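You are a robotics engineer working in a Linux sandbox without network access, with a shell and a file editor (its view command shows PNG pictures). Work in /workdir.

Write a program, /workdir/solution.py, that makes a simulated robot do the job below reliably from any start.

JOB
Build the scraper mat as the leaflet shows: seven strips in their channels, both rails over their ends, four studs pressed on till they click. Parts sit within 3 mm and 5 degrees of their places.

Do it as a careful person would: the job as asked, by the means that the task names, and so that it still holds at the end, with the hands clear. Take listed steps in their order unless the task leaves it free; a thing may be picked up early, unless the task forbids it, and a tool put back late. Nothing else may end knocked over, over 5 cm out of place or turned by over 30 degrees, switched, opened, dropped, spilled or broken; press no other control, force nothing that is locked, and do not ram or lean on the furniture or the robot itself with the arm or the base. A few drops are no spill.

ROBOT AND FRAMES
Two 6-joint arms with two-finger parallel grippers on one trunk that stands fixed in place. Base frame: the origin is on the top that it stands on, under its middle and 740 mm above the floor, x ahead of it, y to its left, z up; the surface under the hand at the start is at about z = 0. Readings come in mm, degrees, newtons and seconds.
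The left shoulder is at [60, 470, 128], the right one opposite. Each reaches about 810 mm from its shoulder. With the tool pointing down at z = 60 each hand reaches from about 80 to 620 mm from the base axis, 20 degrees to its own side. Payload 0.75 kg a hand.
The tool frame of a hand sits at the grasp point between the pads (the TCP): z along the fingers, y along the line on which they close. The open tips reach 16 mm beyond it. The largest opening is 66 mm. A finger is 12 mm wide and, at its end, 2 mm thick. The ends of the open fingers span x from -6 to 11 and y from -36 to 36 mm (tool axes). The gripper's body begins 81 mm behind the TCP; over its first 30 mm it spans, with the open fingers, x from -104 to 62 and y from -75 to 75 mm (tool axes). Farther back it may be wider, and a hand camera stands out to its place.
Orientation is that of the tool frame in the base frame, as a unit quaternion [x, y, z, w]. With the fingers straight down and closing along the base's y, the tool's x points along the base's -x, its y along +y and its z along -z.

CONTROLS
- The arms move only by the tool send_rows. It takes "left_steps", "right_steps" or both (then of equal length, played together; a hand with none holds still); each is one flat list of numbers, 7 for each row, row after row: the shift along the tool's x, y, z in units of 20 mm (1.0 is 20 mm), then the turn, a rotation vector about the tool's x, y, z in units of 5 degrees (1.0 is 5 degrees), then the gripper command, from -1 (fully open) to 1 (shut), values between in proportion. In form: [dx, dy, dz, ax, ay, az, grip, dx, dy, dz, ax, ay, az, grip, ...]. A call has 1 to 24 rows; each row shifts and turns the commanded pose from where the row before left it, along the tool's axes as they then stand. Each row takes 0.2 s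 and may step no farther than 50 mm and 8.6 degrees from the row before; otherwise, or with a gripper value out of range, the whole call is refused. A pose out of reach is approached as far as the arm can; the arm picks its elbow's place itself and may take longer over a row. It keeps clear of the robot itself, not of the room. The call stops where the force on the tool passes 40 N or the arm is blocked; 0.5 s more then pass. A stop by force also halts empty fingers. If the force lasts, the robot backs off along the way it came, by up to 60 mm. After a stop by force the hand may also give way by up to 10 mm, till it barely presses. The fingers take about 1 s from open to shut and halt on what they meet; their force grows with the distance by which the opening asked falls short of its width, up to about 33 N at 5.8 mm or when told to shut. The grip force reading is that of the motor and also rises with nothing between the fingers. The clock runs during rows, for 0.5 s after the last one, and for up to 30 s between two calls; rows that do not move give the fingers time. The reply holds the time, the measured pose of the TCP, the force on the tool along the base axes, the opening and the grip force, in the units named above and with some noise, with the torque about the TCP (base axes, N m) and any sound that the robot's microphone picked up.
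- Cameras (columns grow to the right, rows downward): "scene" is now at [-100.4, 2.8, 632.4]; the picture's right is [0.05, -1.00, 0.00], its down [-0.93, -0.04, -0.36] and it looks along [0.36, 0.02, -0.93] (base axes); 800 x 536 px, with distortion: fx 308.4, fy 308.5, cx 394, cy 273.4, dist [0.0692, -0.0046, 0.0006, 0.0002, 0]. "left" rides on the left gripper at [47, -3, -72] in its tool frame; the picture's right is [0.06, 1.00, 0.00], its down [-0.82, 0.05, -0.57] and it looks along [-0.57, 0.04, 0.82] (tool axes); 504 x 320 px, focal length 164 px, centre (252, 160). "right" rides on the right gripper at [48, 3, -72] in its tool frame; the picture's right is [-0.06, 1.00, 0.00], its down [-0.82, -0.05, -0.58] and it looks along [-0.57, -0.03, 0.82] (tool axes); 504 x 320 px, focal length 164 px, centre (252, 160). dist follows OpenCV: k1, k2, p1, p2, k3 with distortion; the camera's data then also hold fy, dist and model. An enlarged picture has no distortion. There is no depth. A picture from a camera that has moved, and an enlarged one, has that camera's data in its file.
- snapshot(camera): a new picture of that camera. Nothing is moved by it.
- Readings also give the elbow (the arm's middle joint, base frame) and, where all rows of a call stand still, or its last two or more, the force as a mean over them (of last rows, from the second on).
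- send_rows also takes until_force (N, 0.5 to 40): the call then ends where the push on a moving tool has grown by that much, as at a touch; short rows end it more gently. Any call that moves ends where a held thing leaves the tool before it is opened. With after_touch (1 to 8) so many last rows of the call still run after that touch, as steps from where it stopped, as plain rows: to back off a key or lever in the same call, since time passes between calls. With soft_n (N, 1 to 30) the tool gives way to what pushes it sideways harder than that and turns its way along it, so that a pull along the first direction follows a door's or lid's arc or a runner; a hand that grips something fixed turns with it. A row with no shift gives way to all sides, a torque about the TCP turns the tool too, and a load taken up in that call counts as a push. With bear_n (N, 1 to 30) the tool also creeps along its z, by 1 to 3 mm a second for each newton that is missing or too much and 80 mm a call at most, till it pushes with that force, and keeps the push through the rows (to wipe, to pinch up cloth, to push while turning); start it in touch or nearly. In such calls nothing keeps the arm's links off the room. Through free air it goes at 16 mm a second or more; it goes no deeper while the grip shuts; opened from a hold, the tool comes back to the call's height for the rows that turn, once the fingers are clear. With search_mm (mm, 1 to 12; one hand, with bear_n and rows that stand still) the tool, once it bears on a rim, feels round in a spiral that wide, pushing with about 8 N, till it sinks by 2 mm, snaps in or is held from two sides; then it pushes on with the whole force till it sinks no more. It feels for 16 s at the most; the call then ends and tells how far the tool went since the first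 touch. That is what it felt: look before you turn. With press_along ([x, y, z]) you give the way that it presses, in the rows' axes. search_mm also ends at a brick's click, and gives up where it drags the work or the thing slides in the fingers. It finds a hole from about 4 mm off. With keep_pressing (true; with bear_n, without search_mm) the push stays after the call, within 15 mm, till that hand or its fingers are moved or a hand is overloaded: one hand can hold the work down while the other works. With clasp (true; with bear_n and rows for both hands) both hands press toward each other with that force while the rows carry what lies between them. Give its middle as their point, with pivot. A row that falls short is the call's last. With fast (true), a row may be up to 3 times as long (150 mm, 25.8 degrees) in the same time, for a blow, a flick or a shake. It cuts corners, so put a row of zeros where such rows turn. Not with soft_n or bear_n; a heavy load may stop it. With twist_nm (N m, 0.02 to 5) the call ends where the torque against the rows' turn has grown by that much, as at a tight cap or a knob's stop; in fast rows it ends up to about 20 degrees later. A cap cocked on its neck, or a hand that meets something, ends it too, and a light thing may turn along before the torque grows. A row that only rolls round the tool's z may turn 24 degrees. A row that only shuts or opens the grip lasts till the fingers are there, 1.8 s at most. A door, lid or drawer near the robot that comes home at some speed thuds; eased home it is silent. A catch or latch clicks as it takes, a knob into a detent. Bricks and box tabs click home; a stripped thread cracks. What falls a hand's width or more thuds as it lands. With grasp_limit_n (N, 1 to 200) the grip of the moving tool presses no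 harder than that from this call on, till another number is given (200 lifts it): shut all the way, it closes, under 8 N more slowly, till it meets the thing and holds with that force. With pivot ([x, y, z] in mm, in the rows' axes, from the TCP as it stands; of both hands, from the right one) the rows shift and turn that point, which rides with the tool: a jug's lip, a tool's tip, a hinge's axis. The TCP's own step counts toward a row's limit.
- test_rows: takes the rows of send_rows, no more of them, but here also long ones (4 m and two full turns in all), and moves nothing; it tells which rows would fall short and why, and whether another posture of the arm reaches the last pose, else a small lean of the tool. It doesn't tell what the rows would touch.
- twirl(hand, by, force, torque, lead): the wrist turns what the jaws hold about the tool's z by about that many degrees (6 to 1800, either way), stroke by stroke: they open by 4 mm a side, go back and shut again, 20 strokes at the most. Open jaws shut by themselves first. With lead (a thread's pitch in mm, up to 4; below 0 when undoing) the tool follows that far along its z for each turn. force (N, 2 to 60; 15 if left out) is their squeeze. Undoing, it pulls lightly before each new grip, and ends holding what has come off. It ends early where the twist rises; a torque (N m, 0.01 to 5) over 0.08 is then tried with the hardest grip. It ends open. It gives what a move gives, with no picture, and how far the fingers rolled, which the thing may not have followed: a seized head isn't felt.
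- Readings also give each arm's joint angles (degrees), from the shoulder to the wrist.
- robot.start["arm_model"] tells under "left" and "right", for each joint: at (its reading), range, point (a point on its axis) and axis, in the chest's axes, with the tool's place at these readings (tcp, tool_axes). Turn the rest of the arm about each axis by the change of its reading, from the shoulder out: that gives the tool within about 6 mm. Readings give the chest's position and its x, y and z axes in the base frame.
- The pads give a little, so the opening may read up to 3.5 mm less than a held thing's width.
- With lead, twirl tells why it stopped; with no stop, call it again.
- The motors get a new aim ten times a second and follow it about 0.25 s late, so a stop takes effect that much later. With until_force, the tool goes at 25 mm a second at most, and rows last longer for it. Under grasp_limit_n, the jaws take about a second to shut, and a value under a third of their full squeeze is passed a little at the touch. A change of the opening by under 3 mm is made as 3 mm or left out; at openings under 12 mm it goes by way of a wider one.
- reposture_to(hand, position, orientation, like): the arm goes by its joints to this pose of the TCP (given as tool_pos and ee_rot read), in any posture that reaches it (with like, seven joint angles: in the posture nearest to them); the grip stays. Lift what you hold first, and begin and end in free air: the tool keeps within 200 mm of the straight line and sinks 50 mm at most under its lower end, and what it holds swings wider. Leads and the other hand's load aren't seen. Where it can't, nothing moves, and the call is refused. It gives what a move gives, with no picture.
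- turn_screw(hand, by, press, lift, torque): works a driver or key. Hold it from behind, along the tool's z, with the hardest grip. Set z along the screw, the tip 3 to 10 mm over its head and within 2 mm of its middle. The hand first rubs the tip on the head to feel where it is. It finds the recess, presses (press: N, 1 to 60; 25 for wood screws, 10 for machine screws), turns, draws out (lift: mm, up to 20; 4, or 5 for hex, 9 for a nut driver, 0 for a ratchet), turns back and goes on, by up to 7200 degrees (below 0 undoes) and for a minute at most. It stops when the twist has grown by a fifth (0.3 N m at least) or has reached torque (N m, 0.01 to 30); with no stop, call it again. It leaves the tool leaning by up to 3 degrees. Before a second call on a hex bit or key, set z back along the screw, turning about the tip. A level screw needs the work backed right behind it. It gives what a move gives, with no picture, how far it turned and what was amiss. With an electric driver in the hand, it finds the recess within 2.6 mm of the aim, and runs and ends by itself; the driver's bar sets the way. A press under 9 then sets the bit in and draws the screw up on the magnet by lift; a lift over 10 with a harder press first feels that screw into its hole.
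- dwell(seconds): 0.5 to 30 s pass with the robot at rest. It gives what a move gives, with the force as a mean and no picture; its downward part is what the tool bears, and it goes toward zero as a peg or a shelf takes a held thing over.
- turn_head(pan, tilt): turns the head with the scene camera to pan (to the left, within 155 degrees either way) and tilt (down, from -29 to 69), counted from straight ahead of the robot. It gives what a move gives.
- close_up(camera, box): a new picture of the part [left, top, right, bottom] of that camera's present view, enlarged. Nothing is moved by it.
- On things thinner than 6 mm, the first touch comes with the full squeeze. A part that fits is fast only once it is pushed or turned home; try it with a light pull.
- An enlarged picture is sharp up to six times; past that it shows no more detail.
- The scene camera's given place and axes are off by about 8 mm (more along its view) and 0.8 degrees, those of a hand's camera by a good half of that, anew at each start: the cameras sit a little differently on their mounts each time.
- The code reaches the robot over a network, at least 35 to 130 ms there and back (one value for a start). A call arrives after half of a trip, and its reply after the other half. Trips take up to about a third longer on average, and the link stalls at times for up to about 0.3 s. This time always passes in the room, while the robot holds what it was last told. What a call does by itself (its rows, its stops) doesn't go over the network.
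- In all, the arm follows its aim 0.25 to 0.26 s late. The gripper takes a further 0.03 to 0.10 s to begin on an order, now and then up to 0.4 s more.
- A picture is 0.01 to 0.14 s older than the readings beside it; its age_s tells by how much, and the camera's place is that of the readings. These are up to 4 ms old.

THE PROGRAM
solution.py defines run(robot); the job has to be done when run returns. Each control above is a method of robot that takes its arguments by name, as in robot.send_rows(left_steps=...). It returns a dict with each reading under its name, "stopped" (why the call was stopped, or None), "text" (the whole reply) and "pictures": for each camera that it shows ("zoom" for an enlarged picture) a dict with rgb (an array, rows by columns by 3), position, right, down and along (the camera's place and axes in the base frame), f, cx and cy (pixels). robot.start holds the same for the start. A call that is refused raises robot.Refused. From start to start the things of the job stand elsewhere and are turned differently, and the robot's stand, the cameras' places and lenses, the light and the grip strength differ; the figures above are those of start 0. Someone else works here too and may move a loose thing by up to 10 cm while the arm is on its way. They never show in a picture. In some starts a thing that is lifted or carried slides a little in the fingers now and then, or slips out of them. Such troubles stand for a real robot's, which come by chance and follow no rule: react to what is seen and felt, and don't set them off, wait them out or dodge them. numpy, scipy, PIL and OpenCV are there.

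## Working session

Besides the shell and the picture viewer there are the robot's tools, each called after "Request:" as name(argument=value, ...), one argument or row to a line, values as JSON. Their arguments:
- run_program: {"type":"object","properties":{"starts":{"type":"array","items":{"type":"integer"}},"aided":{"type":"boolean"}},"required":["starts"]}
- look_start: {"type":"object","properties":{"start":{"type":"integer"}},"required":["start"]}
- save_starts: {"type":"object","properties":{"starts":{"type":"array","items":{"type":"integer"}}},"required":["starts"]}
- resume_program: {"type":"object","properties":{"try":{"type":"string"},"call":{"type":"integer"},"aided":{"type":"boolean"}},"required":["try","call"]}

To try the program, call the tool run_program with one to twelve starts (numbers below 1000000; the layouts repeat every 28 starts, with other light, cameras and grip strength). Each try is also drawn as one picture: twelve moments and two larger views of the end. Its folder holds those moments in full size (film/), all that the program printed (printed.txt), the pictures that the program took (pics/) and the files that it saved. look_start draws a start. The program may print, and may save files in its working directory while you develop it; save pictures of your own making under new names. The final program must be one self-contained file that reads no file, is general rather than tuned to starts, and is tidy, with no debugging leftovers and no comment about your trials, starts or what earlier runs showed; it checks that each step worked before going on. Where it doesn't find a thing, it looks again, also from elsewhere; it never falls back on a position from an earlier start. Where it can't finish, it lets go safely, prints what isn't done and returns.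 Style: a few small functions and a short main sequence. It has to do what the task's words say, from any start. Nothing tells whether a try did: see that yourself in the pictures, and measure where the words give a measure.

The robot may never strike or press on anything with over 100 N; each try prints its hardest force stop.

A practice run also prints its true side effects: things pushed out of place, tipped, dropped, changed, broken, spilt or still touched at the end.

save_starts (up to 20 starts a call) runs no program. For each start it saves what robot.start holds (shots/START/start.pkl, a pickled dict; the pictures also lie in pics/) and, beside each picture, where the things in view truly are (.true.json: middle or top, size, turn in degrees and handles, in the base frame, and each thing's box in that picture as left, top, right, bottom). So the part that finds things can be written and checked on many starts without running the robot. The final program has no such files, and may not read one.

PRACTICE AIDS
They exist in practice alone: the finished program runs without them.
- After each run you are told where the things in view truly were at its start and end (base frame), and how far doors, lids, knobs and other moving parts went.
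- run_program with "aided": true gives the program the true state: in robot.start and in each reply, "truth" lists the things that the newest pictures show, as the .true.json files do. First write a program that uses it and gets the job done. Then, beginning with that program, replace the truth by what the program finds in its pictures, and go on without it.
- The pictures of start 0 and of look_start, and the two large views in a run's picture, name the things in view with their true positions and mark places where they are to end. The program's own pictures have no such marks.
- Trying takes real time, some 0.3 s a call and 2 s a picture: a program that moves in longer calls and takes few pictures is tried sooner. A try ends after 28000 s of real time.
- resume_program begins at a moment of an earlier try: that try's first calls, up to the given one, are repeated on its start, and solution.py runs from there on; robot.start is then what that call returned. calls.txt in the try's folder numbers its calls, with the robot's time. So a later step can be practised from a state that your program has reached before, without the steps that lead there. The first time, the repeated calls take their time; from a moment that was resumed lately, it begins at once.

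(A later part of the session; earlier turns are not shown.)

```bash
cd /workdir && cat src/b_find.py src/c_arm.py
```

```text
# ---------------------------------------------------------------- finding things

# Brightness, redness and blueness against the table's, how much they vary, and the patch that has them.
COLOURS = {"bed": ((-1.2, -0.05, 0.17), (0.45, 0.15, 0.1), (250, 300, 10)),
           "leaflet": ((0.3, -0.02, 0.09), (0.45, 0.15, 0.05), (40, 420, 0)),
           "green": ((-0.9, -0.43, 0.02), (0.6, 0.18, 0.2), (180, 22, 16)),
           "red": ((-0.9, 0.8, -0.38), (0.6, 0.3, 0.25), (180, 22, 16)),
           "brush": ((-1.4, -0.03, 0.13), (0.45, 0.15, 0.1), (180, 22, 16)),
           "grey": ((-0.6, -0.03, 0.14), (0.25, 0.15, 0.06), (180, 22, 16)),
           "rail": ((0.15, -0.02, 0.11), (0.4, 0.15, 0.045), (300, 28, 8)),
           "stud": ((-0.3, 0.18, -1.2), (0.6, 0.25, 0.45), (20, 20, 8))}
CELL = 4.0
TABLE = np.stack(np.meshgrid(np.arange(-140, 760, CELL), np.arange(-860, 860, CELL), [0.0],
                             indexing="ij"), -1)[:, :, 0]


def tints(view, points):
    return np.log(view.sample(view.project(points)))


def table_tint(view):
    """The table's colour in this picture: the commonest among the lighter and warmer ones."""
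    middle = TABLE[50:180:2, 70:-70:2]
    seen = tints(view, middle)[view.shows(middle)]
    seen = seen[seen[:, 0] > np.percentile(seen[:, 0], 30)]
    return np.median(seen[seen[:, 2] < np.percentile(seen[:, 2], 70)], 0)


def likeness(view, kind, points):
    colour, spread, _ = COLOURS[kind]
    return np.exp(-0.5 * np.square((tints(view, points) - table_tint(view) - colour) / spread).sum(-1))


def candidates(view, kind, known):
    """Poses, the best first, where a patch of this kind's colour and size shows."""
    length, width, height = COLOURS[kind][2]
    points = TABLE + [0, 0, height]
    free = view.shows(points) & (np.hypot(points[..., 0] - 60, abs(points[..., 1]) - 380) < 720)
    solids = view.solids + [solid for thing in known for solid in thing.solids()]
    free[free] = ~hidden(view.pose[:3, 3], points[free], solids)
    alike = (likeness(view, kind, points) * free).astype(np.float32)
    metal = likeness(view, "rail", TABLE + [0, 0, 6]).astype(np.float32)
    span = int(np.hypot(length, width) / 2 / CELL) + 8
    grid = np.stack(np.mgrid[-span:span + 1, -span:span + 1, 0:1], -1)[:, :, 0] * CELL
    turns = {"stud": [0], "bed": range(-45, 45, 3), "leaflet": range(-30, 30, 2)}.get(kind, range(-90, 90, 3))
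    scores = []
    for turn in turns:
        x, y, _ = np.moveaxis(apply(pose(rz=-turn), grid), -1, 0)
        out = np.maximum(abs(x - (kind == "leaflet") * length / 2) - length / 2, abs(y) - width / 2)
        inside, around = out < 0, (out > 8) & (out < 20) & ((x < length) | (kind != "leaflet"))
        score = cv2.filter2D(alike, -1, inside / inside.sum() - around / around.sum())
        if kind in STRIPS:
            tabs = (abs(abs(x) - 105) < 9) & (abs(y) < 10)
            score *= 0.5 + np.minimum(0.5, cv2.filter2D(metal, -1, tabs / tabs.sum()))
        scores.append(score)
    best, which = np.max(scores, 0), np.argmax(scores, 0)
    peaks = np.argwhere((best == ndimage.maximum_filter(best, 9)) & (best > 0.3))
    return [pose(*TABLE[i, j], rz=turns[which[i, j]]) for i, j in sorted(peaks, key=lambda p: -best[tuple(p)])[:8]]


def refit(thing, views, others, spread, tries=40):
    """Moves the thing to where the pictures show it. Gives the share of its outline that they bear out."""
    move, match, _ = align([(view, view.edges([thing], others)) for view in views], thing.pose, np.array(spread), tries)
    thing.pose = move @ thing.pose
    return match


def sliding(mm, degrees):
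    """The spread of something that stays flat on its support."""
    return [mm, mm, 0.01, 0.01, 0.01, degrees]


class Head:
    """The scene camera. Its errors are measured on the bed, whose shape is known."""

    def __init__(self, robot):
        self.robot, self.error = robot, np.eye(4)

    def turn(self, pan=0, tilt=60):
        self.robot.turn_head(pan=pan, tilt=tilt)
        self.lens = self.robot.snapshot(camera="scene")["pictures"]["scene"]

    def view(self, points=None):
        """A new picture: the whole view, or enlarged round these points."""
        lens = self.lens
        size = np.array(lens["rgb"].shape[1::-1])
        middle, half = size / 2, size / 2
        if points is not None:
            seen = apply(inv(View(lens).given @ self.error), points)
            matrix = np.array([[lens["f"], 0, lens["cx"]], [0, lens["f"], lens["cy"]], [0, 0, 1]])
            uv = cv2.projectPoints(seen, np.zeros(3), np.zeros(3), matrix, lens.get("dist"))[0][:, 0]
            half = half * np.clip(((np.ptp(uv, axis=0) + 30) / size).max(), 1 / 6, 1)
            middle = np.clip((uv.min(0) + uv.max(0)) / 2, half, size - half)
        box = [int(v) for v in np.r_[middle - half, middle + half]]
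        view = View(self.robot.close_up(camera="scene", box=box)["pictures"]["zoom"])
        view.pose = view.given @ self.error
        return view

    def close_up(self, thing):
        return self.view(apply(thing.pose, outline(thing.kind)[:, :3]))

    def find_bed(self):
        for place in candidates(self.view(), "bed", []):
            bed = Thing("bed", place)
            view = self.close_up(bed)
            refit(bed, [view], [], sliding(6, 2), 100)
            for _ in range(2):
                if refit(bed, [view], [], [5, 5, 8, 0.8, 0.8, 0.8]) < 0.7:
                    break
                view.pose = level(bed.pose) @ inv(bed.pose) @ view.pose
                bed.pose = level(bed.pose)
            else:
                self.error = inv(view.given) @ view.pose
                return bed

    def search(self, whole, kind, count, known):
        """Up to so many things of this kind that are not yet known."""
        found = []
        for place in candidates(whole, kind, known):
            thing = Thing(kind, place)
            if len(found) == count or any(norm(t.pose[:2, 3] - place[:2, 3]) < 16 for t in known + found):
                continue
            if refit(thing, [whole], known + found, sliding(5, 2)) > 0.55:
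                if refit(thing, [self.close_up(thing)], known + found, sliding(2, 0.7)) > 0.6:
                    found.append(thing)
        return found


# ---------------------------------------------------------------- arms

JOINTS = [0, 1, 3, 4, 5, 6]
TIPS = pose(4, 0, 16)                                   # the hand's frame in the tool's
PLAY = np.array([0.12, 0.95, 0.28, 0.1, 0.1, 0.1])      # how far friction holds each joint back
FULL_SPAN = 585                                         # from shoulder to wrist, with some bend left


class Trouble(Exception):
    """A step has not worked."""


def carried(T):
    """Takes a small move along a frame's axes to the same move along its parent's."""
    R = T[:3, :3]
    return np.block([[R, np.cross(T[:3, 3], R.T).T * np.pi / 180], [np.zeros((3, 3)), R]])


class Arm:
    """One arm. Its poses are those of the hand as the hand's camera finds it, not as it reads."""

    def __init__(self, robot, side):
        self.robot, self.side, self.readings = robot, side, robot.start
        model, chest = robot.start["arm_model"][side], np.array(robot.start["chest position"])
        self.zero, self.range, points, axes = (np.array(model[k])[JOINTS] for k in ("at", "range", "point", "axis"))
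        self.points, self.axes = points + chest, axes / norm(axes, axis=1, keepdims=True)
        self.rest = frame(model["tool_axes"], model["tcp"] + chest)
        self.shoulder = self.points[1]
        self.home = pose(300, self.shoulder[1], 280) @ DOWN
        self.mount = inv(self.tool(self.joints) @ TIPS) @ View(robot.start["pictures"][side]).given
        self.error = np.zeros(18)       # of the joints' zeros, of the hand on the wrist, of the arm's stand
        self.prior = np.diag(np.square([2, 2, 2, 3, 3, 3, 2, 2, 2, 0.4, 0.4, 0.4, 10, 10, 2, 0.25, 0.25, 0.8]))
        self.doubt = self.prior.copy()
        self.sag, self.slack = np.array([0, 1.2, 0.35, 0, 0, 0]), np.zeros(6)
        self.plan, self.aim = self.joints, None
        self.opening, self.held, self.grip = 66.0, None, None

    @property
    def joints(self):
        return np.array(self.readings[self.side + "_joint angles"])[JOINTS]

    @property
    def gap(self):
        return self.readings[self.side + "_finger_gap"]

    def tool(self, q, rates=False):
        """The tool's pose at these joint readings, and if asked how each joint moves it."""
        T, screws = np.eye(4), []
        for axis, point, angle in zip(self.axes, self.points, np.radians(q - self.zero)):
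            screws.append([T[:3, :3] @ axis, apply(T, point)])
            step = np.eye(4)
            step[:3, :3] = cv2.Rodrigues(axis * angle)[0]
            step[:3, 3] = point - step[:3, :3] @ point
            T = T @ step
        T = T @ self.rest
        axes, points = np.transpose(screws, (1, 0, 2))
        return (T, carried(inv(T)) @ np.c_[np.cross(points, axes) * np.pi / 180, axes].T) if rates else T

    def hand(self, q=None):
        q = self.joints if q is None else q
        return pose(*self.error[12:]) @ self.tool(q + self.error[:6]) @ TIPS @ pose(*self.error[6:12])

    def solve(self, hand, q):
        """The joint readings, near q, that put the hand at this pose."""
        wanted = inv(pose(*self.error[12:])) @ hand @ inv(TIPS @ pose(*self.error[6:12]))
        q = q + self.error[:6]
        for _ in range(60):
            T, rates = self.tool(q, True)
            step = np.linalg.solve(rates.T @ rates + 1e-4 * np.eye(6), rates.T @ six(inv(T) @ wanted))
            q = q + step * min(1, 12 / abs(step).max())
            if abs(step).max() < 0.01:
                break
        q[5] = (q[5] + 180) % 360 - 180
        return q - self.error[:6]

    def span(self, hand):
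        return norm(apply(hand, (0, 0, -216)) - self.shoulder)

    def anchor(self, hand):
        """Goes there by the joints, which also sets the commanded pose afresh."""
        self.plan = self.solve(hand, self.plan)
        self.aim = self.tool(self.plan - self.sag + self.slack * PLAY)
        self.readings = self.robot.reposture_to(hand=self.side, position=self.aim[:3, 3].tolist(),
                                                orientation=Rotation.from_matrix(self.aim[:3, :3]).as_quat().tolist())

    def row(self, q):
        """The row that takes the arm to q; each joint is led by its play."""
        self.slack = np.clip(self.slack + (q - self.plan) / 0.04, -1, 1)
        aim = self.tool(q - self.sag + self.slack * PLAY)
        step = six(inv(self.aim) @ aim) / [20, 20, 20, 5, 5, 5]
        self.plan, self.aim = q, aim
        return [*step.tolist(), 1 - self.opening / 33]

    def send(self, rows, **options):
        for i in range(0, len(rows), 24):
            self.readings = self.robot.send_rows(**{self.side + "_steps": sum(rows[i:i + 24], [])}, **options)
            if self.held:
                self.held.pose = self.hand() @ self.grip
            if self.readings["stopped"]:
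                raise Trouble(self.readings["stopped"])

    def move(self, *poses, step=22):
        """Goes through these poses on straight lines."""
        rows = []
        for hand in poses:
            first, last = self.plan, self.solve(hand, self.plan)
            start = self.hand(first)
            way = abs(six(inv(start) @ hand))
            count = int(max(norm(way[:3]) / step, norm(way[3:]) / min(5, step / 2), abs(last - first).max() / 5) + 1)
            for share in np.arange(1, count + 1) / count:
                share += 0.3 * (share * share * (3 - 2 * share) - share)
                q = first + share * (last - first)
                between = self.hand(q)
                between[:3, 3] = start[:3, 3] + share * (hand[:3, 3] - start[:3, 3])
                rows.append(self.row(self.solve(between, q)))
            self.doubt += self.prior * min(0.01, norm(way * [1, 1, 1, 2, 2, 2]) / 30000)
        self.send(rows)

    def settle(self):
        """In free air: takes the place where the arm has come to rest as that of its command."""
        self.sag = self.sag + self.joints - self.plan
        self.plan = self.joints

    def reach(self, hand, within=1.0, step=22):
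        """Goes to a pose in free air and corrects till it is there."""
        for _ in range(5):
            self.move(hand, step=step)
            self.settle()
            if norm(six(inv(hand) @ self.hand()) * [1, 1, 1, 1, 1.5, 1.5]) < within:
                break

    def fingers(self, opening):
        self.opening = opening
        self.send([self.row(self.plan)])

    def view(self, enlarged=False):
        box = [126, 90, 378, 250] if enlarged else [0, 0, 504, 320]
        return self.place_view(View(self.robot.close_up(camera=self.side, box=box)["pictures"]["zoom"]))

    def place_view(self, view, hand=None):
        hand = self.hand() if hand is None else hand
        view.pose, view.solids = hand @ self.mount, [(hand, solid) for solid in finger_solids(self.gap)]
        if self.held:
            self.held.pose = hand @ self.grip
        return view

    def find_fingers(self):
        """Measures how the camera sits on the hand."""
        view, edges = self.view(True), finger_edges(self.gap)
        view.pose = self.mount
        move, match, _ = align([(view, edges[view.shows(edges[:, :3])])], np.eye(4), np.array([4, 4, 5, 0.4, 0.4, 0.4]), 200)
        if match > 0.75:
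            self.mount = inv(move) @ self.mount
        return match > 0.75

    def look(self, marks, others=()):
        """Finds the hand's true pose from the things in its picture, and learns the arm's errors."""
        view, expected = self.view(), self.hand()
        rates = np.hstack([carried(inv(TIPS)) @ self.tool(self.joints + self.error[:6], True)[1],
                           np.eye(6), carried(inv(expected))])
        spread = 1.5 * np.sqrt(np.diag(rates @ self.doubt @ rates.T)) + [1, 1, 1, 0.3, 0.3, 0.3]
        hand = expected
        for tries in (200, 1):
            move, match, firm = align([(view, view.edges(marks, others))], hand, spread, tries)
            hand = inv(move) @ hand
            self.place_view(view, hand)
        if match > 0.6:
            noise = inv(firm) + np.diag(np.square([0.2, 0.2, 0.2, 0.06, 0.06, 0.06]))
            gain = self.doubt @ rates.T @ inv(rates @ self.doubt @ rates.T + noise)
            self.error = self.error + gain @ six(inv(expected) @ hand)
            self.doubt = self.doubt - gain @ rates @ self.doubt
        return self.place_view(view), match
```

```bash
cd /workdir && cat dev/e6.py dev/hook.py dev/dbg.py dev/mont.py
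```

```text
def grip_for(kind,lean=0):
    h={'rail':3.5,'stud':5}.get(kind,12)
    return pose(z=h,ry=-lean)@DOWN
def pick(arm,thing,things,G,width):
    others=[t for t in things if t is not thing]
    arm.opening=width+12
    H=thing.pose@G
    arm.move(pose(z=100)@H);arm.settle();arm.look(things)
    arm.reach(pose(z=25)@thing.pose@G,3);v,m=arm.look(things)
    refit(thing,[v],others,sliding(2,.5))
    arm.reach(pose(z=20)@thing.pose@G,1.5)
    arm.reach(thing.pose@G,1.5,5);v,m=arm.look(things)
    arm.fingers(0)
    v,m=arm.look(others,[thing]);refit(thing,[v],others,sliding(2,1))
    arm.held,arm.grip=thing,inv(arm.hand())@thing.pose
    say('grip',six(arm.grip@G))
    arm.move(pose(z=60)@arm.hand(),step=10);arm.settle()
    regrip(arm,[arm.view()],others);say('grip',six(arm.grip@G))
def regrip(arm,views,others):
    m=refit(arm.held,views,others,[1.5,.5,1,1,2,.7]);arm.grip=inv(arm.hand())@arm.held.pose
def setup(robot):
    arms=[Arm(robot,s) for s in('left','right')]
    for a in arms: a.anchor(a.home);a.settle();say('fingers',a.find_fingers())
    head=Head(robot);head.turn();bed=head.find_bed();things=[bed];whole=head.view()
    for k,n in dict(leaflet=1,green=1,red=2,brush=2,grey=2,rail=2,stud=4).items(): things+=head.search(whole,k,n,things)
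    return arms,head,bed,things
def run(robot):
    arms,head,bed,things=setup(robot);arm=arms[0]
    for n,t in enumerate([t for t in things if t.kind in STRIPS and t.pose[1,3]>0]):
        G=grip_for(t.kind);pick(arm,t,things,G,22)
        others=[o for o in things if o is not t];marks=[o for o in others if o.fitted or o is bed]
        C=bed.pose@pose(0,36*n,6)
        def at(a,b,depth,pitch,roll): return C@pose(115.8-a,12.6-b,6-depth)@pose(ry=pitch)@pose(rx=-roll)@pose(-115,-12,0)@inv(arm.grip)
        arm.move(at(4,5,-50,0,0));arm.settle();arm.look(marks,others+[t])
        arm.reach(at(4,5,-8,2,12),2,10);v,m=arm.look(marks,others+[t]);regrip(arm,[v,head.close_up(t)],others);say('grip',six(arm.grip@G))
        arm.reach(at(4,5,-6,2,12),1.2)
        for p in((4,5,4,2,12),(-3,5,5,2,12),(-3,5,5,0,12),(-2,-2.5,6,0,12),(-1,-1.5,7,0,0)):
            arm.move(at(*p),step=4);say('STRIP',p,six(inv(C)@t.pose))
        v,m=arm.look(marks,others+[t]);regrip(arm,[v,head.close_up(t)],others);say('SEATED?',six(inv(C)@t.pose))
        arm.held=None;arm.plan=arm.joints;arm.slack*=0;arm.fingers(32);arm.settle()
        arm.move(pose(z=60)@arm.hand(),step=10);arm.settle();t.fitted=True;t.pose=C.copy()
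        v,m=arm.look(marks,others+[t]);refit(t,[v,head.close_up(t)],others,[2,2,2,4,1,1]);say('RESULT',six(inv(C)@t.pose))
    arm.move(arm.home);head.close_up(bed)


# ======================= development only
import pickle,time as _t,json as _j
np.set_printoptions(precision=1,suppress=True,linewidth=220)
LOG=[];NPIC=[0];CALL=[0]
def say(*a):
    with open('log.txt','a') as f: print(f'[{CALL[0]}]',*a,file=f)
class Rec:
    def __init__(s,robot): s.robot=robot;s.start=robot.start;s.Refused=robot.Refused
    def __getattr__(s,n):
        def f(**k):
            try: r=getattr(s.robot,n)(**k)
            except Exception as e: say('REFUSED',n,e);raise
            CALL[0]+=1
            if r.get('stopped'): say('STOPPED',r['stopped'])
            for l in r.get('text','').split('\n'):
                if 'sound' in l.lower() or 'click' in l.lower() or 'short' in l.lower(): say('TEXT',l[:300])
            return r
        return f
def shot(view,edges,tag):
    im=(255*(view.rgb[:,:,::-1]/255.)**.7).astype(np.uint8).copy()
    for (u,v),l in zip(view.project(edges[:,:3]),edges[:,6]):
        if abs(u)<3000 and abs(v)<3000: cv2.circle(im,(int(u*16),int(v*16)),7,[(255,0,255),(0,255,255),(255,80,0),(255,0,0),(0,255,0)][int(l)],-1,cv2.LINE_AA,4)
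    cv2.putText(im,f'{CALL[0]} {tag}',(5,im.shape[0]-8),0,.5,(0,255,255));NPIC[0]+=1;cv2.imwrite(f'o{CALL[0]:04d}_{NPIC[0]%10}.jpg',im)
_send=Arm.send
def _s(s,rows,**k):
    try: _send(s,rows,**k)
    finally:
        LOG.append(dict(side=s.side,call=CALL[0],plan=s.plan,q=s.joints,cmd=s.plan-s.sag+s.slack*PLAY,slack=s.slack,F=s.readings[s.side+'_force'],M=s.readings[s.side+'_torque'],rates=s.tool(s.joints,True),hand=s.hand(),held=s.held and s.held.kind))
        d=s.hand()@inv(s.hand(s.plan))
        say(' ',s.side[0],len(rows),'at',s.hand()[:3,3],'off',s.hand()[:3,3]-s.hand(s.plan)[:3,3],six(d)[3:],'dq',np.array2string(s.joints-s.plan,precision=2),'F',np.array(s.readings[s.side+'_force']),'gap',s.gap,s.readings[s.side+'_gripper_force'],'t',s.readings['clock'])
Arm.send=_s
_look=Arm.look
def _l(s,marks,others=()):
    h=s.hand();v,m=_look(s,marks,others);E=v.edges(marks,others)
    say('  look',s.side[0],'match %.2f'%m,len(E),'shift',s.hand()[:3,3]-h[:3,3],np.array2string(six(s.hand()@inv(h))[3:],precision=2));shot(v,E,'look %.2f'%m);return v,m
Arm.look=_l
_refit=refit
def refit(thing,views,others,spread,tries=40):
    T=thing.pose;m=_refit(thing,views,others,spread,tries)
    say('  refit',thing.kind,'match %.2f'%m,'moved',np.array2string(six(inv(T)@thing.pose),precision=2),'at',six(thing.pose))
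    for v in views: shot(v,v.edges([thing],others),'refit %.2f'%m)
    return m
_run=run
def run(robot):
    try: _run(Rec(robot))
    finally: pickle.dump(LOG,open('log.pkl','wb'))
import sys,pickle,json,glob,os
import numpy as np,cv2
np.set_printoptions(precision=2,suppress=True,linewidth=200)
def overlay(view,edges,k=1,W=None,gam=.7,text=''):
    im=cv2.resize((255*(view.rgb[:,:,::-1]/255.)**gam).astype(np.uint8),None,fx=k,fy=k,interpolation=cv2.INTER_CUBIC)
    P=edges[:,:3] if W is None else edges[:,:3]@W[:3,:3].T+W[:3,3]
    for (u,v),l in zip(view.project(P),edges[:,6]):
        if abs(u)<3000 and abs(v)<3000: cv2.circle(im,(int(((u+.5)*k-.5)*16),int(((v+.5)*k-.5)*16)),9 if k==1 else 14,[(255,0,255),(0,255,255),(255,80,0)][int(l)],-1,cv2.LINE_AA,4)
    cv2.putText(im,text,(5,im.shape[0]-8),0,.5,(0,255,0));return im
def sheet(ims,cols,out='/tmp/m.png'):
    h=max(i.shape[0] for i in ims);w=max(i.shape[1] for i in ims)
    ims=[cv2.copyMakeBorder(i,0,h-i.shape[0],0,w-i.shape[1],0) for i in ims]
    while len(ims)%cols: ims.append(np.zeros_like(ims[0]))
    cv2.imwrite(out,np.vstack([np.hstack(ims[i:i+cols]) for i in range(0,len(ims),cols)]))
KIND={'grey felt strip':'grey','black brush strip':'brush','red felt strip':'red','green felt strip':'green','locking rail':'rail','yellow press stud':'stud','rubber mat bed':'bed'}
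def truth_list(s):
    th={}
    for c in ['scene','left','right']:
        for t in json.load(open(f'/workdir/shots/{s%28}/pics/000_{c}.true.json'))['things']: th[(t['name'],tuple(t['centre']))]=t
    out=[(KIND[t['name']],t['centre'][0],t['centre'][1],t['yaw']+(0 if 'rail' in t['name'] else 90)) for t in th.values() if t['name'] in KIND]
    if not any(o[0]=='bed' for o in out): out.append(('bed',345,0,0))
    return out
def load_pic(f):
    d=json.load(open(f.replace('.png','.json')));d={k:(np.array(v) if isinstance(v,list) else v) for k,v in d.items()};d['rgb']=cv2.imread(f)[:,:,::-1];return d
import sys
from PIL import Image, ImageDraw
def mont(files,cols,out,scale=1.0,label=True):
    ims=[Image.open(f).convert('RGB') for f in files]
    ims=[im.resize((int(im.width*scale),int(im.height*scale)),Image.LANCZOS) if scale!=1 else im for im in ims]
    w=max(i.width for i in ims);h=max(i.height for i in ims)
    W=Image.new('RGB',(w*cols,h*((len(ims)+cols-1)//cols)))
    for i,im in enumerate(ims):
        if label: ImageDraw.Draw(im).text((3,3),files[i].split('/')[-1],fill=(255,0,255))
        W.paste(im,((i%cols)*w,(i//cols)*h))
    W.save(out)
if __name__=='__main__':
    mont(sys.argv[3:],int(sys.argv[1]),'/tmp/m.png',float(sys.argv[2]))
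```

```bash
cd /workdir && python dev/layouts.py; ls runs/ runs/011_start17 | head -80; cat dev/layouts.py; cat shots/0/pics/000_scene.true.json | head -c 2500
```

```text
0 15 [295.0, 50.0, 14.0] -90.0 [347.6, 68.1, 208.5] [290.9, -202.5, 271.6] [2.7, 68.8] [-100.4    2.8  632.4] 308.4 163.5 163.5 [-0.0, -0.2, 127.9] set()
1 15 [345.0, 0.0, 14.0] -90.0 [290.5, 6.4, 207.9] [270.4, -228.4, 324.8] [3.3, 54.6] [-81.5   4.5 649.6] 341.0 163.5 163.5 [0.0, -0.1, 127.9] set()
2 15 [345.0, 100.0, 14.0] -90.0 [341.7, 92.1, 241.9] [306.3, -178.0, 250.2] [17.9, 60.1] [-91.7  22.  642.3] 395.4 163.5 163.5 [0.1, 0.1, 127.9] set()
3 15 [345.0, 50.0, 14.0] -90.0 [349.4, 58.1, 208.1] [370.2, -194.4, 210.1] [9.5, 59.7] [-88.7  11.9 642.8] 406.9 163.5 163.5 [0.0, -0.2, 127.9] set()
4 15 [345.0, 100.0, 14.0] -90.0 [343.6, 86.9, 229.5] [382.0, -253.1, 210.4] [8.5, 64.8] [-95.3   9.7 636.7] 360.0 163.5 163.5 [-0.2, 0.0, 127.9] set()
5 15 [345.0, 100.0, 14.0] -90.0 [349.9, 57.1, 208.4] [342.9, -239.8, 263.9] [11.8, 63.7] [-94.5  13.7 638. ] 400.1 163.5 163.5 [-0.2, 0.1, 128.1] set()
6 15 [345.0, 100.0, 14.0] -90.0 [353.5, 25.8, 207.3] [318.9, -271.9, 293.3] [2.4, 57.5] [-85.    3.2 645.7] 377.0 163.5 163.5 [0.1, -0.1, 128.1] set()
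7 15 [345.0, 100.0, 14.0] -90.0 [347.5, 69.9, 234.6] [335.0, -250.5, 259.4] [9.0, 53.1] [-80.7  12.5 651.7] 309.2 163.5 163.5 [-0.0, -0.0, 127.9] set()
8 15 [345.0, 100.0, 14.0] -90.0 [344.8, 81.6, 209.2] [298.5, -191.7, 283.1] [6.6, 56.8] [-82.7   9.  643.7] 379.1 163.5 163.5 [0.1, 0.0, 127.9] set()
9 13 0 0 [396.4, 470.4, 258.2] [306.2, -383.4, 263.4] [3.5, 63.9] [-93.5   4.2 637.7] 405.1 163.5 163.5 [0.1, 0.0, 127.9] set()
10 15 [345.0, 100.0, 14.0] -90.0 [344.6, 81.8, 208.3] [357.2, -217.7, 210.6] [9.3, 56.9] [-85.3  12.2 646.4] 353.7 163.5 163.5 [-0.1, 0.1, 127.8] set()
11 15 [345.0, 100.0, 14.0] -90.0 [381.9, 171.3, 209.3] [306.4, -177.1, 249.2] [15.0, 53.5] [-82.8  20.6 651.1] 342.5 163.5 163.5 [-0.1, 0.1, 128.2] set()
12 13 0 0 [396.7, 606.7, 197.2] [397.6, -428.1, 266.8] [8.3, 57.6] [-85.8  10.9 645.6] 323.1 163.5 163.5 [0.1, 0.0, 128.2] set()
13 15 [345.0, 100.0, 14.0] -90.0 [352.4, 39.9, 207.9] [380.6, -311.6, 247.4] [9.7, 59.4] [-88.3  12.2 643.3] 301.7 163.5 163.5 [0.1, 0.1, 128.0] set()
14 15 [345.0, 100.0, 14.0] -90.0 [346.1, 75.8, 232.4] [361.5, -209.7, 209.9] [11.2, 65.9] [-97.4  12.4 635.5] 323.8 163.5 163.5 [-0.0, -0.1, 128.1] set()
15 15 [345.0, 100.0, 14.0] -90.0 [350.7, 53.4, 208.1] [268.3, -231.8, 325.7] [10.7, 64.1] [-94.8  12.3 637.5] 383.5 163.5 163.5 [-0.2, -0.1, 128.0] set()
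16 15 [345.0, 100.0, 14.0] -90.0 [343.8, 85.1, 208.6] [351.5, -227.5, 253.3] [16.9, 61.0] [-92.5  20.5 641.2] 334.0 163.5 163.5 [-0.0, 0.2, 128.1] set()
17 15 [345.0, 100.0, 14.0] -90.0 [340.7, 97.4, 209.3] [398.9, -252.7, 210.0] [3.8, 61.1] [-89.7   4.6 641.1] 303.3 163.5 163.5 [0.1, 0.0, 128.0] set()
18 15 [345.0, 100.0, 14.0] -90.0 [348.6, 62.3, 208.5] [303.7, -182.7, 288.9] [11.0, 62.7] [-93.   13.  639.2] 306.4 163.5 163.5 [-0.1, 0.0, 127.9] set()
19 15 [345.0, 0.0, 14.0] -90.0 [290.0, -1.3, 207.8] [277.5, -387.8, 254.5] [-3.7, 57.6] [-85.2  -4.9 645.6] 355.2 163.5 163.5 [-0.1, 0.0, 127.9] set()
20 15 [295.0, 100.0, 14.0] -90.0 [349.5, 57.8, 208.5] [300.5, -188.8, 298.3] [2.6, 65.3] [-95.3   3.  636.2] 327.0 163.5 163.5 [0.0, -0.1, 128.0] set()
21 15 [345.0, 50.0, 14.0] -90.0 [349.0, 65.0, 241.8] [423.8, -275.6, 210.1] [-0.6, 62.5] [-90.2  -0.7 637. ] 304.8 163.5 163.5 [-0.1, -0.0, 128.0] set()
22 15 [345.0, 50.0, 14.0] -90.0 [340.3, 97.7, 208.4] [314.1, -164.6, 233.4] [3.7, 62.4] [-91.5   4.3 639.5] 385.5 163.5 163.5 [-0.2, 0.0, 128.1] set()
23 15 [345.0, 100.0, 14.0] -90.0 [347.5, 67.0, 208.9] [371.6, -191.8, 210.6] [6.4, 58.1] [-86.2   8.2 644.9] 309.4 163.5 163.5 [0.2, -0.0, 127.9] set()
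24 15 [345.0, 100.0, 14.0] -90.0 [283.7, 62.3, 266.9] [358.0, -216.3, 210.3] [14.1, 60.0] [-90.2  17.6 642.6] 382.7 163.5 163.5 [0.0, 0.1, 128.0] set()
25 15 [345.0, 0.0, 14.0] -90.0 [290.1, -9.8, 208.2] [301.7, -289.7, 270.1] [8.4, 52.9] [-80.3  11.7 652. ] 376.9 163.5 163.5 [0.1, 0.1, 128.0] set()
26 14 [345.0, 0.0, 14.0] -90.0 [396.6, 471.0, 257.3] [327.2, -314.9, 262.3] [7.2, 63.2] [-92.9   8.5 638.6] 311.5 163.5 163.5 [0.1, 0.0, 128.1] set()
27 13 0 0 [395.9, 470.3, 204.1] [280.7, -433.0, 310.3] [1.3, 60.5] [-88.8   1.6 641.9] 294.4 163.5 163.5 [0.1, -0.1, 127.9] set()
runs/:
003_start0
004_start9
005_start0
006_start0
007_start0
008_start1
008_start14
008_start22
008_start9
009_start0
009_start1
009_start10
009_start11
009_start2
009_start3
009_start4
009_start5
009_start6
009_start7
009_start8
009_start9
010_start12
010_start14
010_start16
010_start23
011_start17

runs/011_start17:
calls.txt
film
film.png
log.pkl
log.txt
o0008_1.jpg
o0008_2.jpg
o0008_3.jpg
o0009_4.jpg
o0010_5.jpg
o0010_6.jpg
o0011_7.jpg
o0011_8.jpg
o0012_0.jpg
o0012_9.jpg
o0013_1.jpg
o0013_2.jpg
o0014_3.jpg
o0014_4.jpg
o0015_5.jpg
o0015_6.jpg
o0016_7.jpg
o0016_8.jpg
o0017_0.jpg
o0017_9.jpg
o0018_1.jpg
o0018_2.jpg
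o0019_3.jpg
o0019_4.jpg
o0020_5.jpg
o0020_6.jpg
o0021_7.jpg
o0021_8.jpg
o0022_0.jpg
o0022_9.jpg
o0023_1.jpg
o0025_2.jpg
o0027_3.jpg
o0027_4.jpg
o0030_5.jpg
o0032_6.jpg
o0032_7.jpg
o0034_8.jpg
o0036_9.jpg
o0039_0.jpg
o0040_1.jpg
o0040_2.jpg
o0051_3.jpg
o0052_4.jpg
o0052_5.jpg
o0055_6.jpg
import json, numpy as np, cv2, pickle
col={'grey felt strip':(130,130,130),'black brush strip':(0,0,0),'red felt strip':(0,0,220),'green felt strip':(0,150,0),'locking rail':(200,160,100),'yellow press stud':(0,200,230),'rubber mat bed':(60,60,60),'leaflet':(220,220,220)}
tiles=[]
for s in range(28):
    th={}
    for c in ['scene','left','right']:
        for t in json.load(open(f'shots/{s}/pics/000_{c}.true.json'))['things']:
            th[(t['name'],tuple(t['centre']))]=t
    im=np.full((300,450,3),255,np.uint8)
    P=lambda p:(int(225-p[1]*0.3),int(240-p[0]*0.3))
    for t in th.values():
        a=np.radians(t['yaw']);R=np.array([[np.cos(a),-np.sin(a)],[np.sin(a),np.cos(a)]])
        pts=[P(np.array(t['centre'][:2])+R@np.array([i*t['size'][0]/2,j*t['size'][1]/2])) for i,j in[(1,1),(1,-1),(-1,-1),(-1,1)]]
        cv2.fillPoly(im,[np.array(pts)],col.get(t['name'],(255,0,255)))
    for y in(470,-470): cv2.circle(im,P((60,y)),30,(255,0,0),1)
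    cv2.circle(im,P((0,0)),10,(255,0,0),1)
    cv2.putText(im,f'{s} n={len(th)}',(5,15),0,0.5,(0,0,0))
    cv2.rectangle(im,(0,0),(449,299),(0,0,0))
    tiles.append(im)
    st=pickle.load(open(f'shots/{s}/start.pkl','rb'))
    b=([t for t in th.values() if 'bed' in t['name']]+[{'centre':0,'yaw':0}])[0]
    print(s,len(th),b['centre'],b['yaw'],st['left_tool_pos'],st['right_tool_pos'],st['head pan, tilt'],st['pictures']['scene']['position'],st['pictures']['scene']['f'],st['pictures']['left']['f'],st['pictures']['right']['f'],st['chest position'], set(t['name'] for t in th.values())-set(col))
cv2.imwrite('/tmp/lay.png',np.vstack([np.hstack(tiles[i*4:i*4+4]) for i in range(7)]))
{"time_s": 0.0, "things": [{"name": "grey felt strip", "centre": [260.0, -206.0, 11.0], "size": [24.0, 230.0, 22.0], "yaw": -95.0, "tilt": 0, "foot_top_z": [0.0, 22.0], "box": [487, 192, 501, 281]}, {"name": "black brush strip", "centre": [333.0, 242.0, 11.0], "size": [24.0, 230.0, 22.0], "yaw": -92.0, "tilt": 0, "foot_top_z": [0.0, 22.0], "box": [291, 161, 319, 244]}, {"name": "red felt strip", "centre": [254.0, 373.0, 11.0], "size": [24.0, 230.0, 22.0], "yaw": -91.0, "tilt": 0, "foot_top_z": [0.0, 22.0], "box": [225, 185, 261, 273]}, {"name": "green felt strip", "centre": [249.0, -296.0, 11.0], "size": [24.0, 230.0, 22.0], "yaw": -86.0, "tilt": 0, "foot_top_z": [0.0, 22.0], "box": [520, 196, 551, 287]}, {"name": "red felt strip", "centre": [189.0, -147.0, 11.0], "size": [24.0, 230.0, 22.0], "yaw": 95.0, "tilt": 0, "foot_top_z": [0.0, 22.0], "box": [457, 216, 483, 312]}, {"name": "black brush strip", "centre": [290.0, 415.0, 11.0], "size": [24.0, 230.0, 22.0], "yaw": -90.0, "tilt": 0, "foot_top_z": [0.0, 22.0], "box": [210, 172, 246, 258]}, {"name": "grey felt strip", "centre": [393.0, 316.0, 11.0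], "size": [24.0, 230.0, 22.0], "yaw": 95.0, "tilt": 0, "foot_top_z": [0.0, 22.0], "box": [268, 141, 289, 220]}, {"name": "locking rail", "centre": [402.0, 476.0, 4.0], "size": [300.0, 32.0, 8.0], "yaw": 1.0, "tilt": 0, "foot_top_z": [0.0, 8.0], "box": [189, 124, 236, 228]}, {"name": "locking rail", "centre": [318.0, -382.0, 4.0], "size": [300.0, 32.0, 8.0], "yaw": 179.0, "tilt": 0, "foot_top_z": [0.0, 8.0], "box": [552, 160, 588, 274]}, {"name": "yellow press stud", "centre": [447.0, -157.0, 6.0], "size": [20.0, 20.0, 12.0], "yaw": -105.0, "tilt": 0, "foot_top_z": [0.0, 12.0], "box": [464, 162, 474, 172]}, {"name": "yellow press stud", "centre": [511.0, -267.0, 6.0], "size": [20.0, 20.0, 12.0], "yaw": -166.0, "tilt": 0, "foot_top_z": [0.0, 12.0], "box": [506, 143, 516, 152]}, {"name": "yellow press stud", "centre": [-4.0, -198.0, 6.0], "size": [20.0, 20.0, 12.0], "yaw": 75.0, "tilt": 0, "foot_top_z": [0.0, 12.0], "box": [495, 344, 506, 355]}, {"name": "yellow press stud", "centre": [453.0, -252.0, 6.0], "size": [20.0, 20.0, 12.0], "yaw": -100.0, "tilt": 0, "foot_top_z": [0.0, 12.0], "box": [502, 161, 512, 171]}, {"name": "rubber mat bed", "centre": [295.0, 50.0, 14.0], "size": [300.0, 250.0, 27.0], "yaw": -90.0, "tilt": 0, "foot_top_z": [0.0, 27.0], "box": [313, 170, 449, 268]}, {"name": "leaflet", "centre": [579.0, 50.0, 133.0], "size": [420.0, 193.0, 265.0], "
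```

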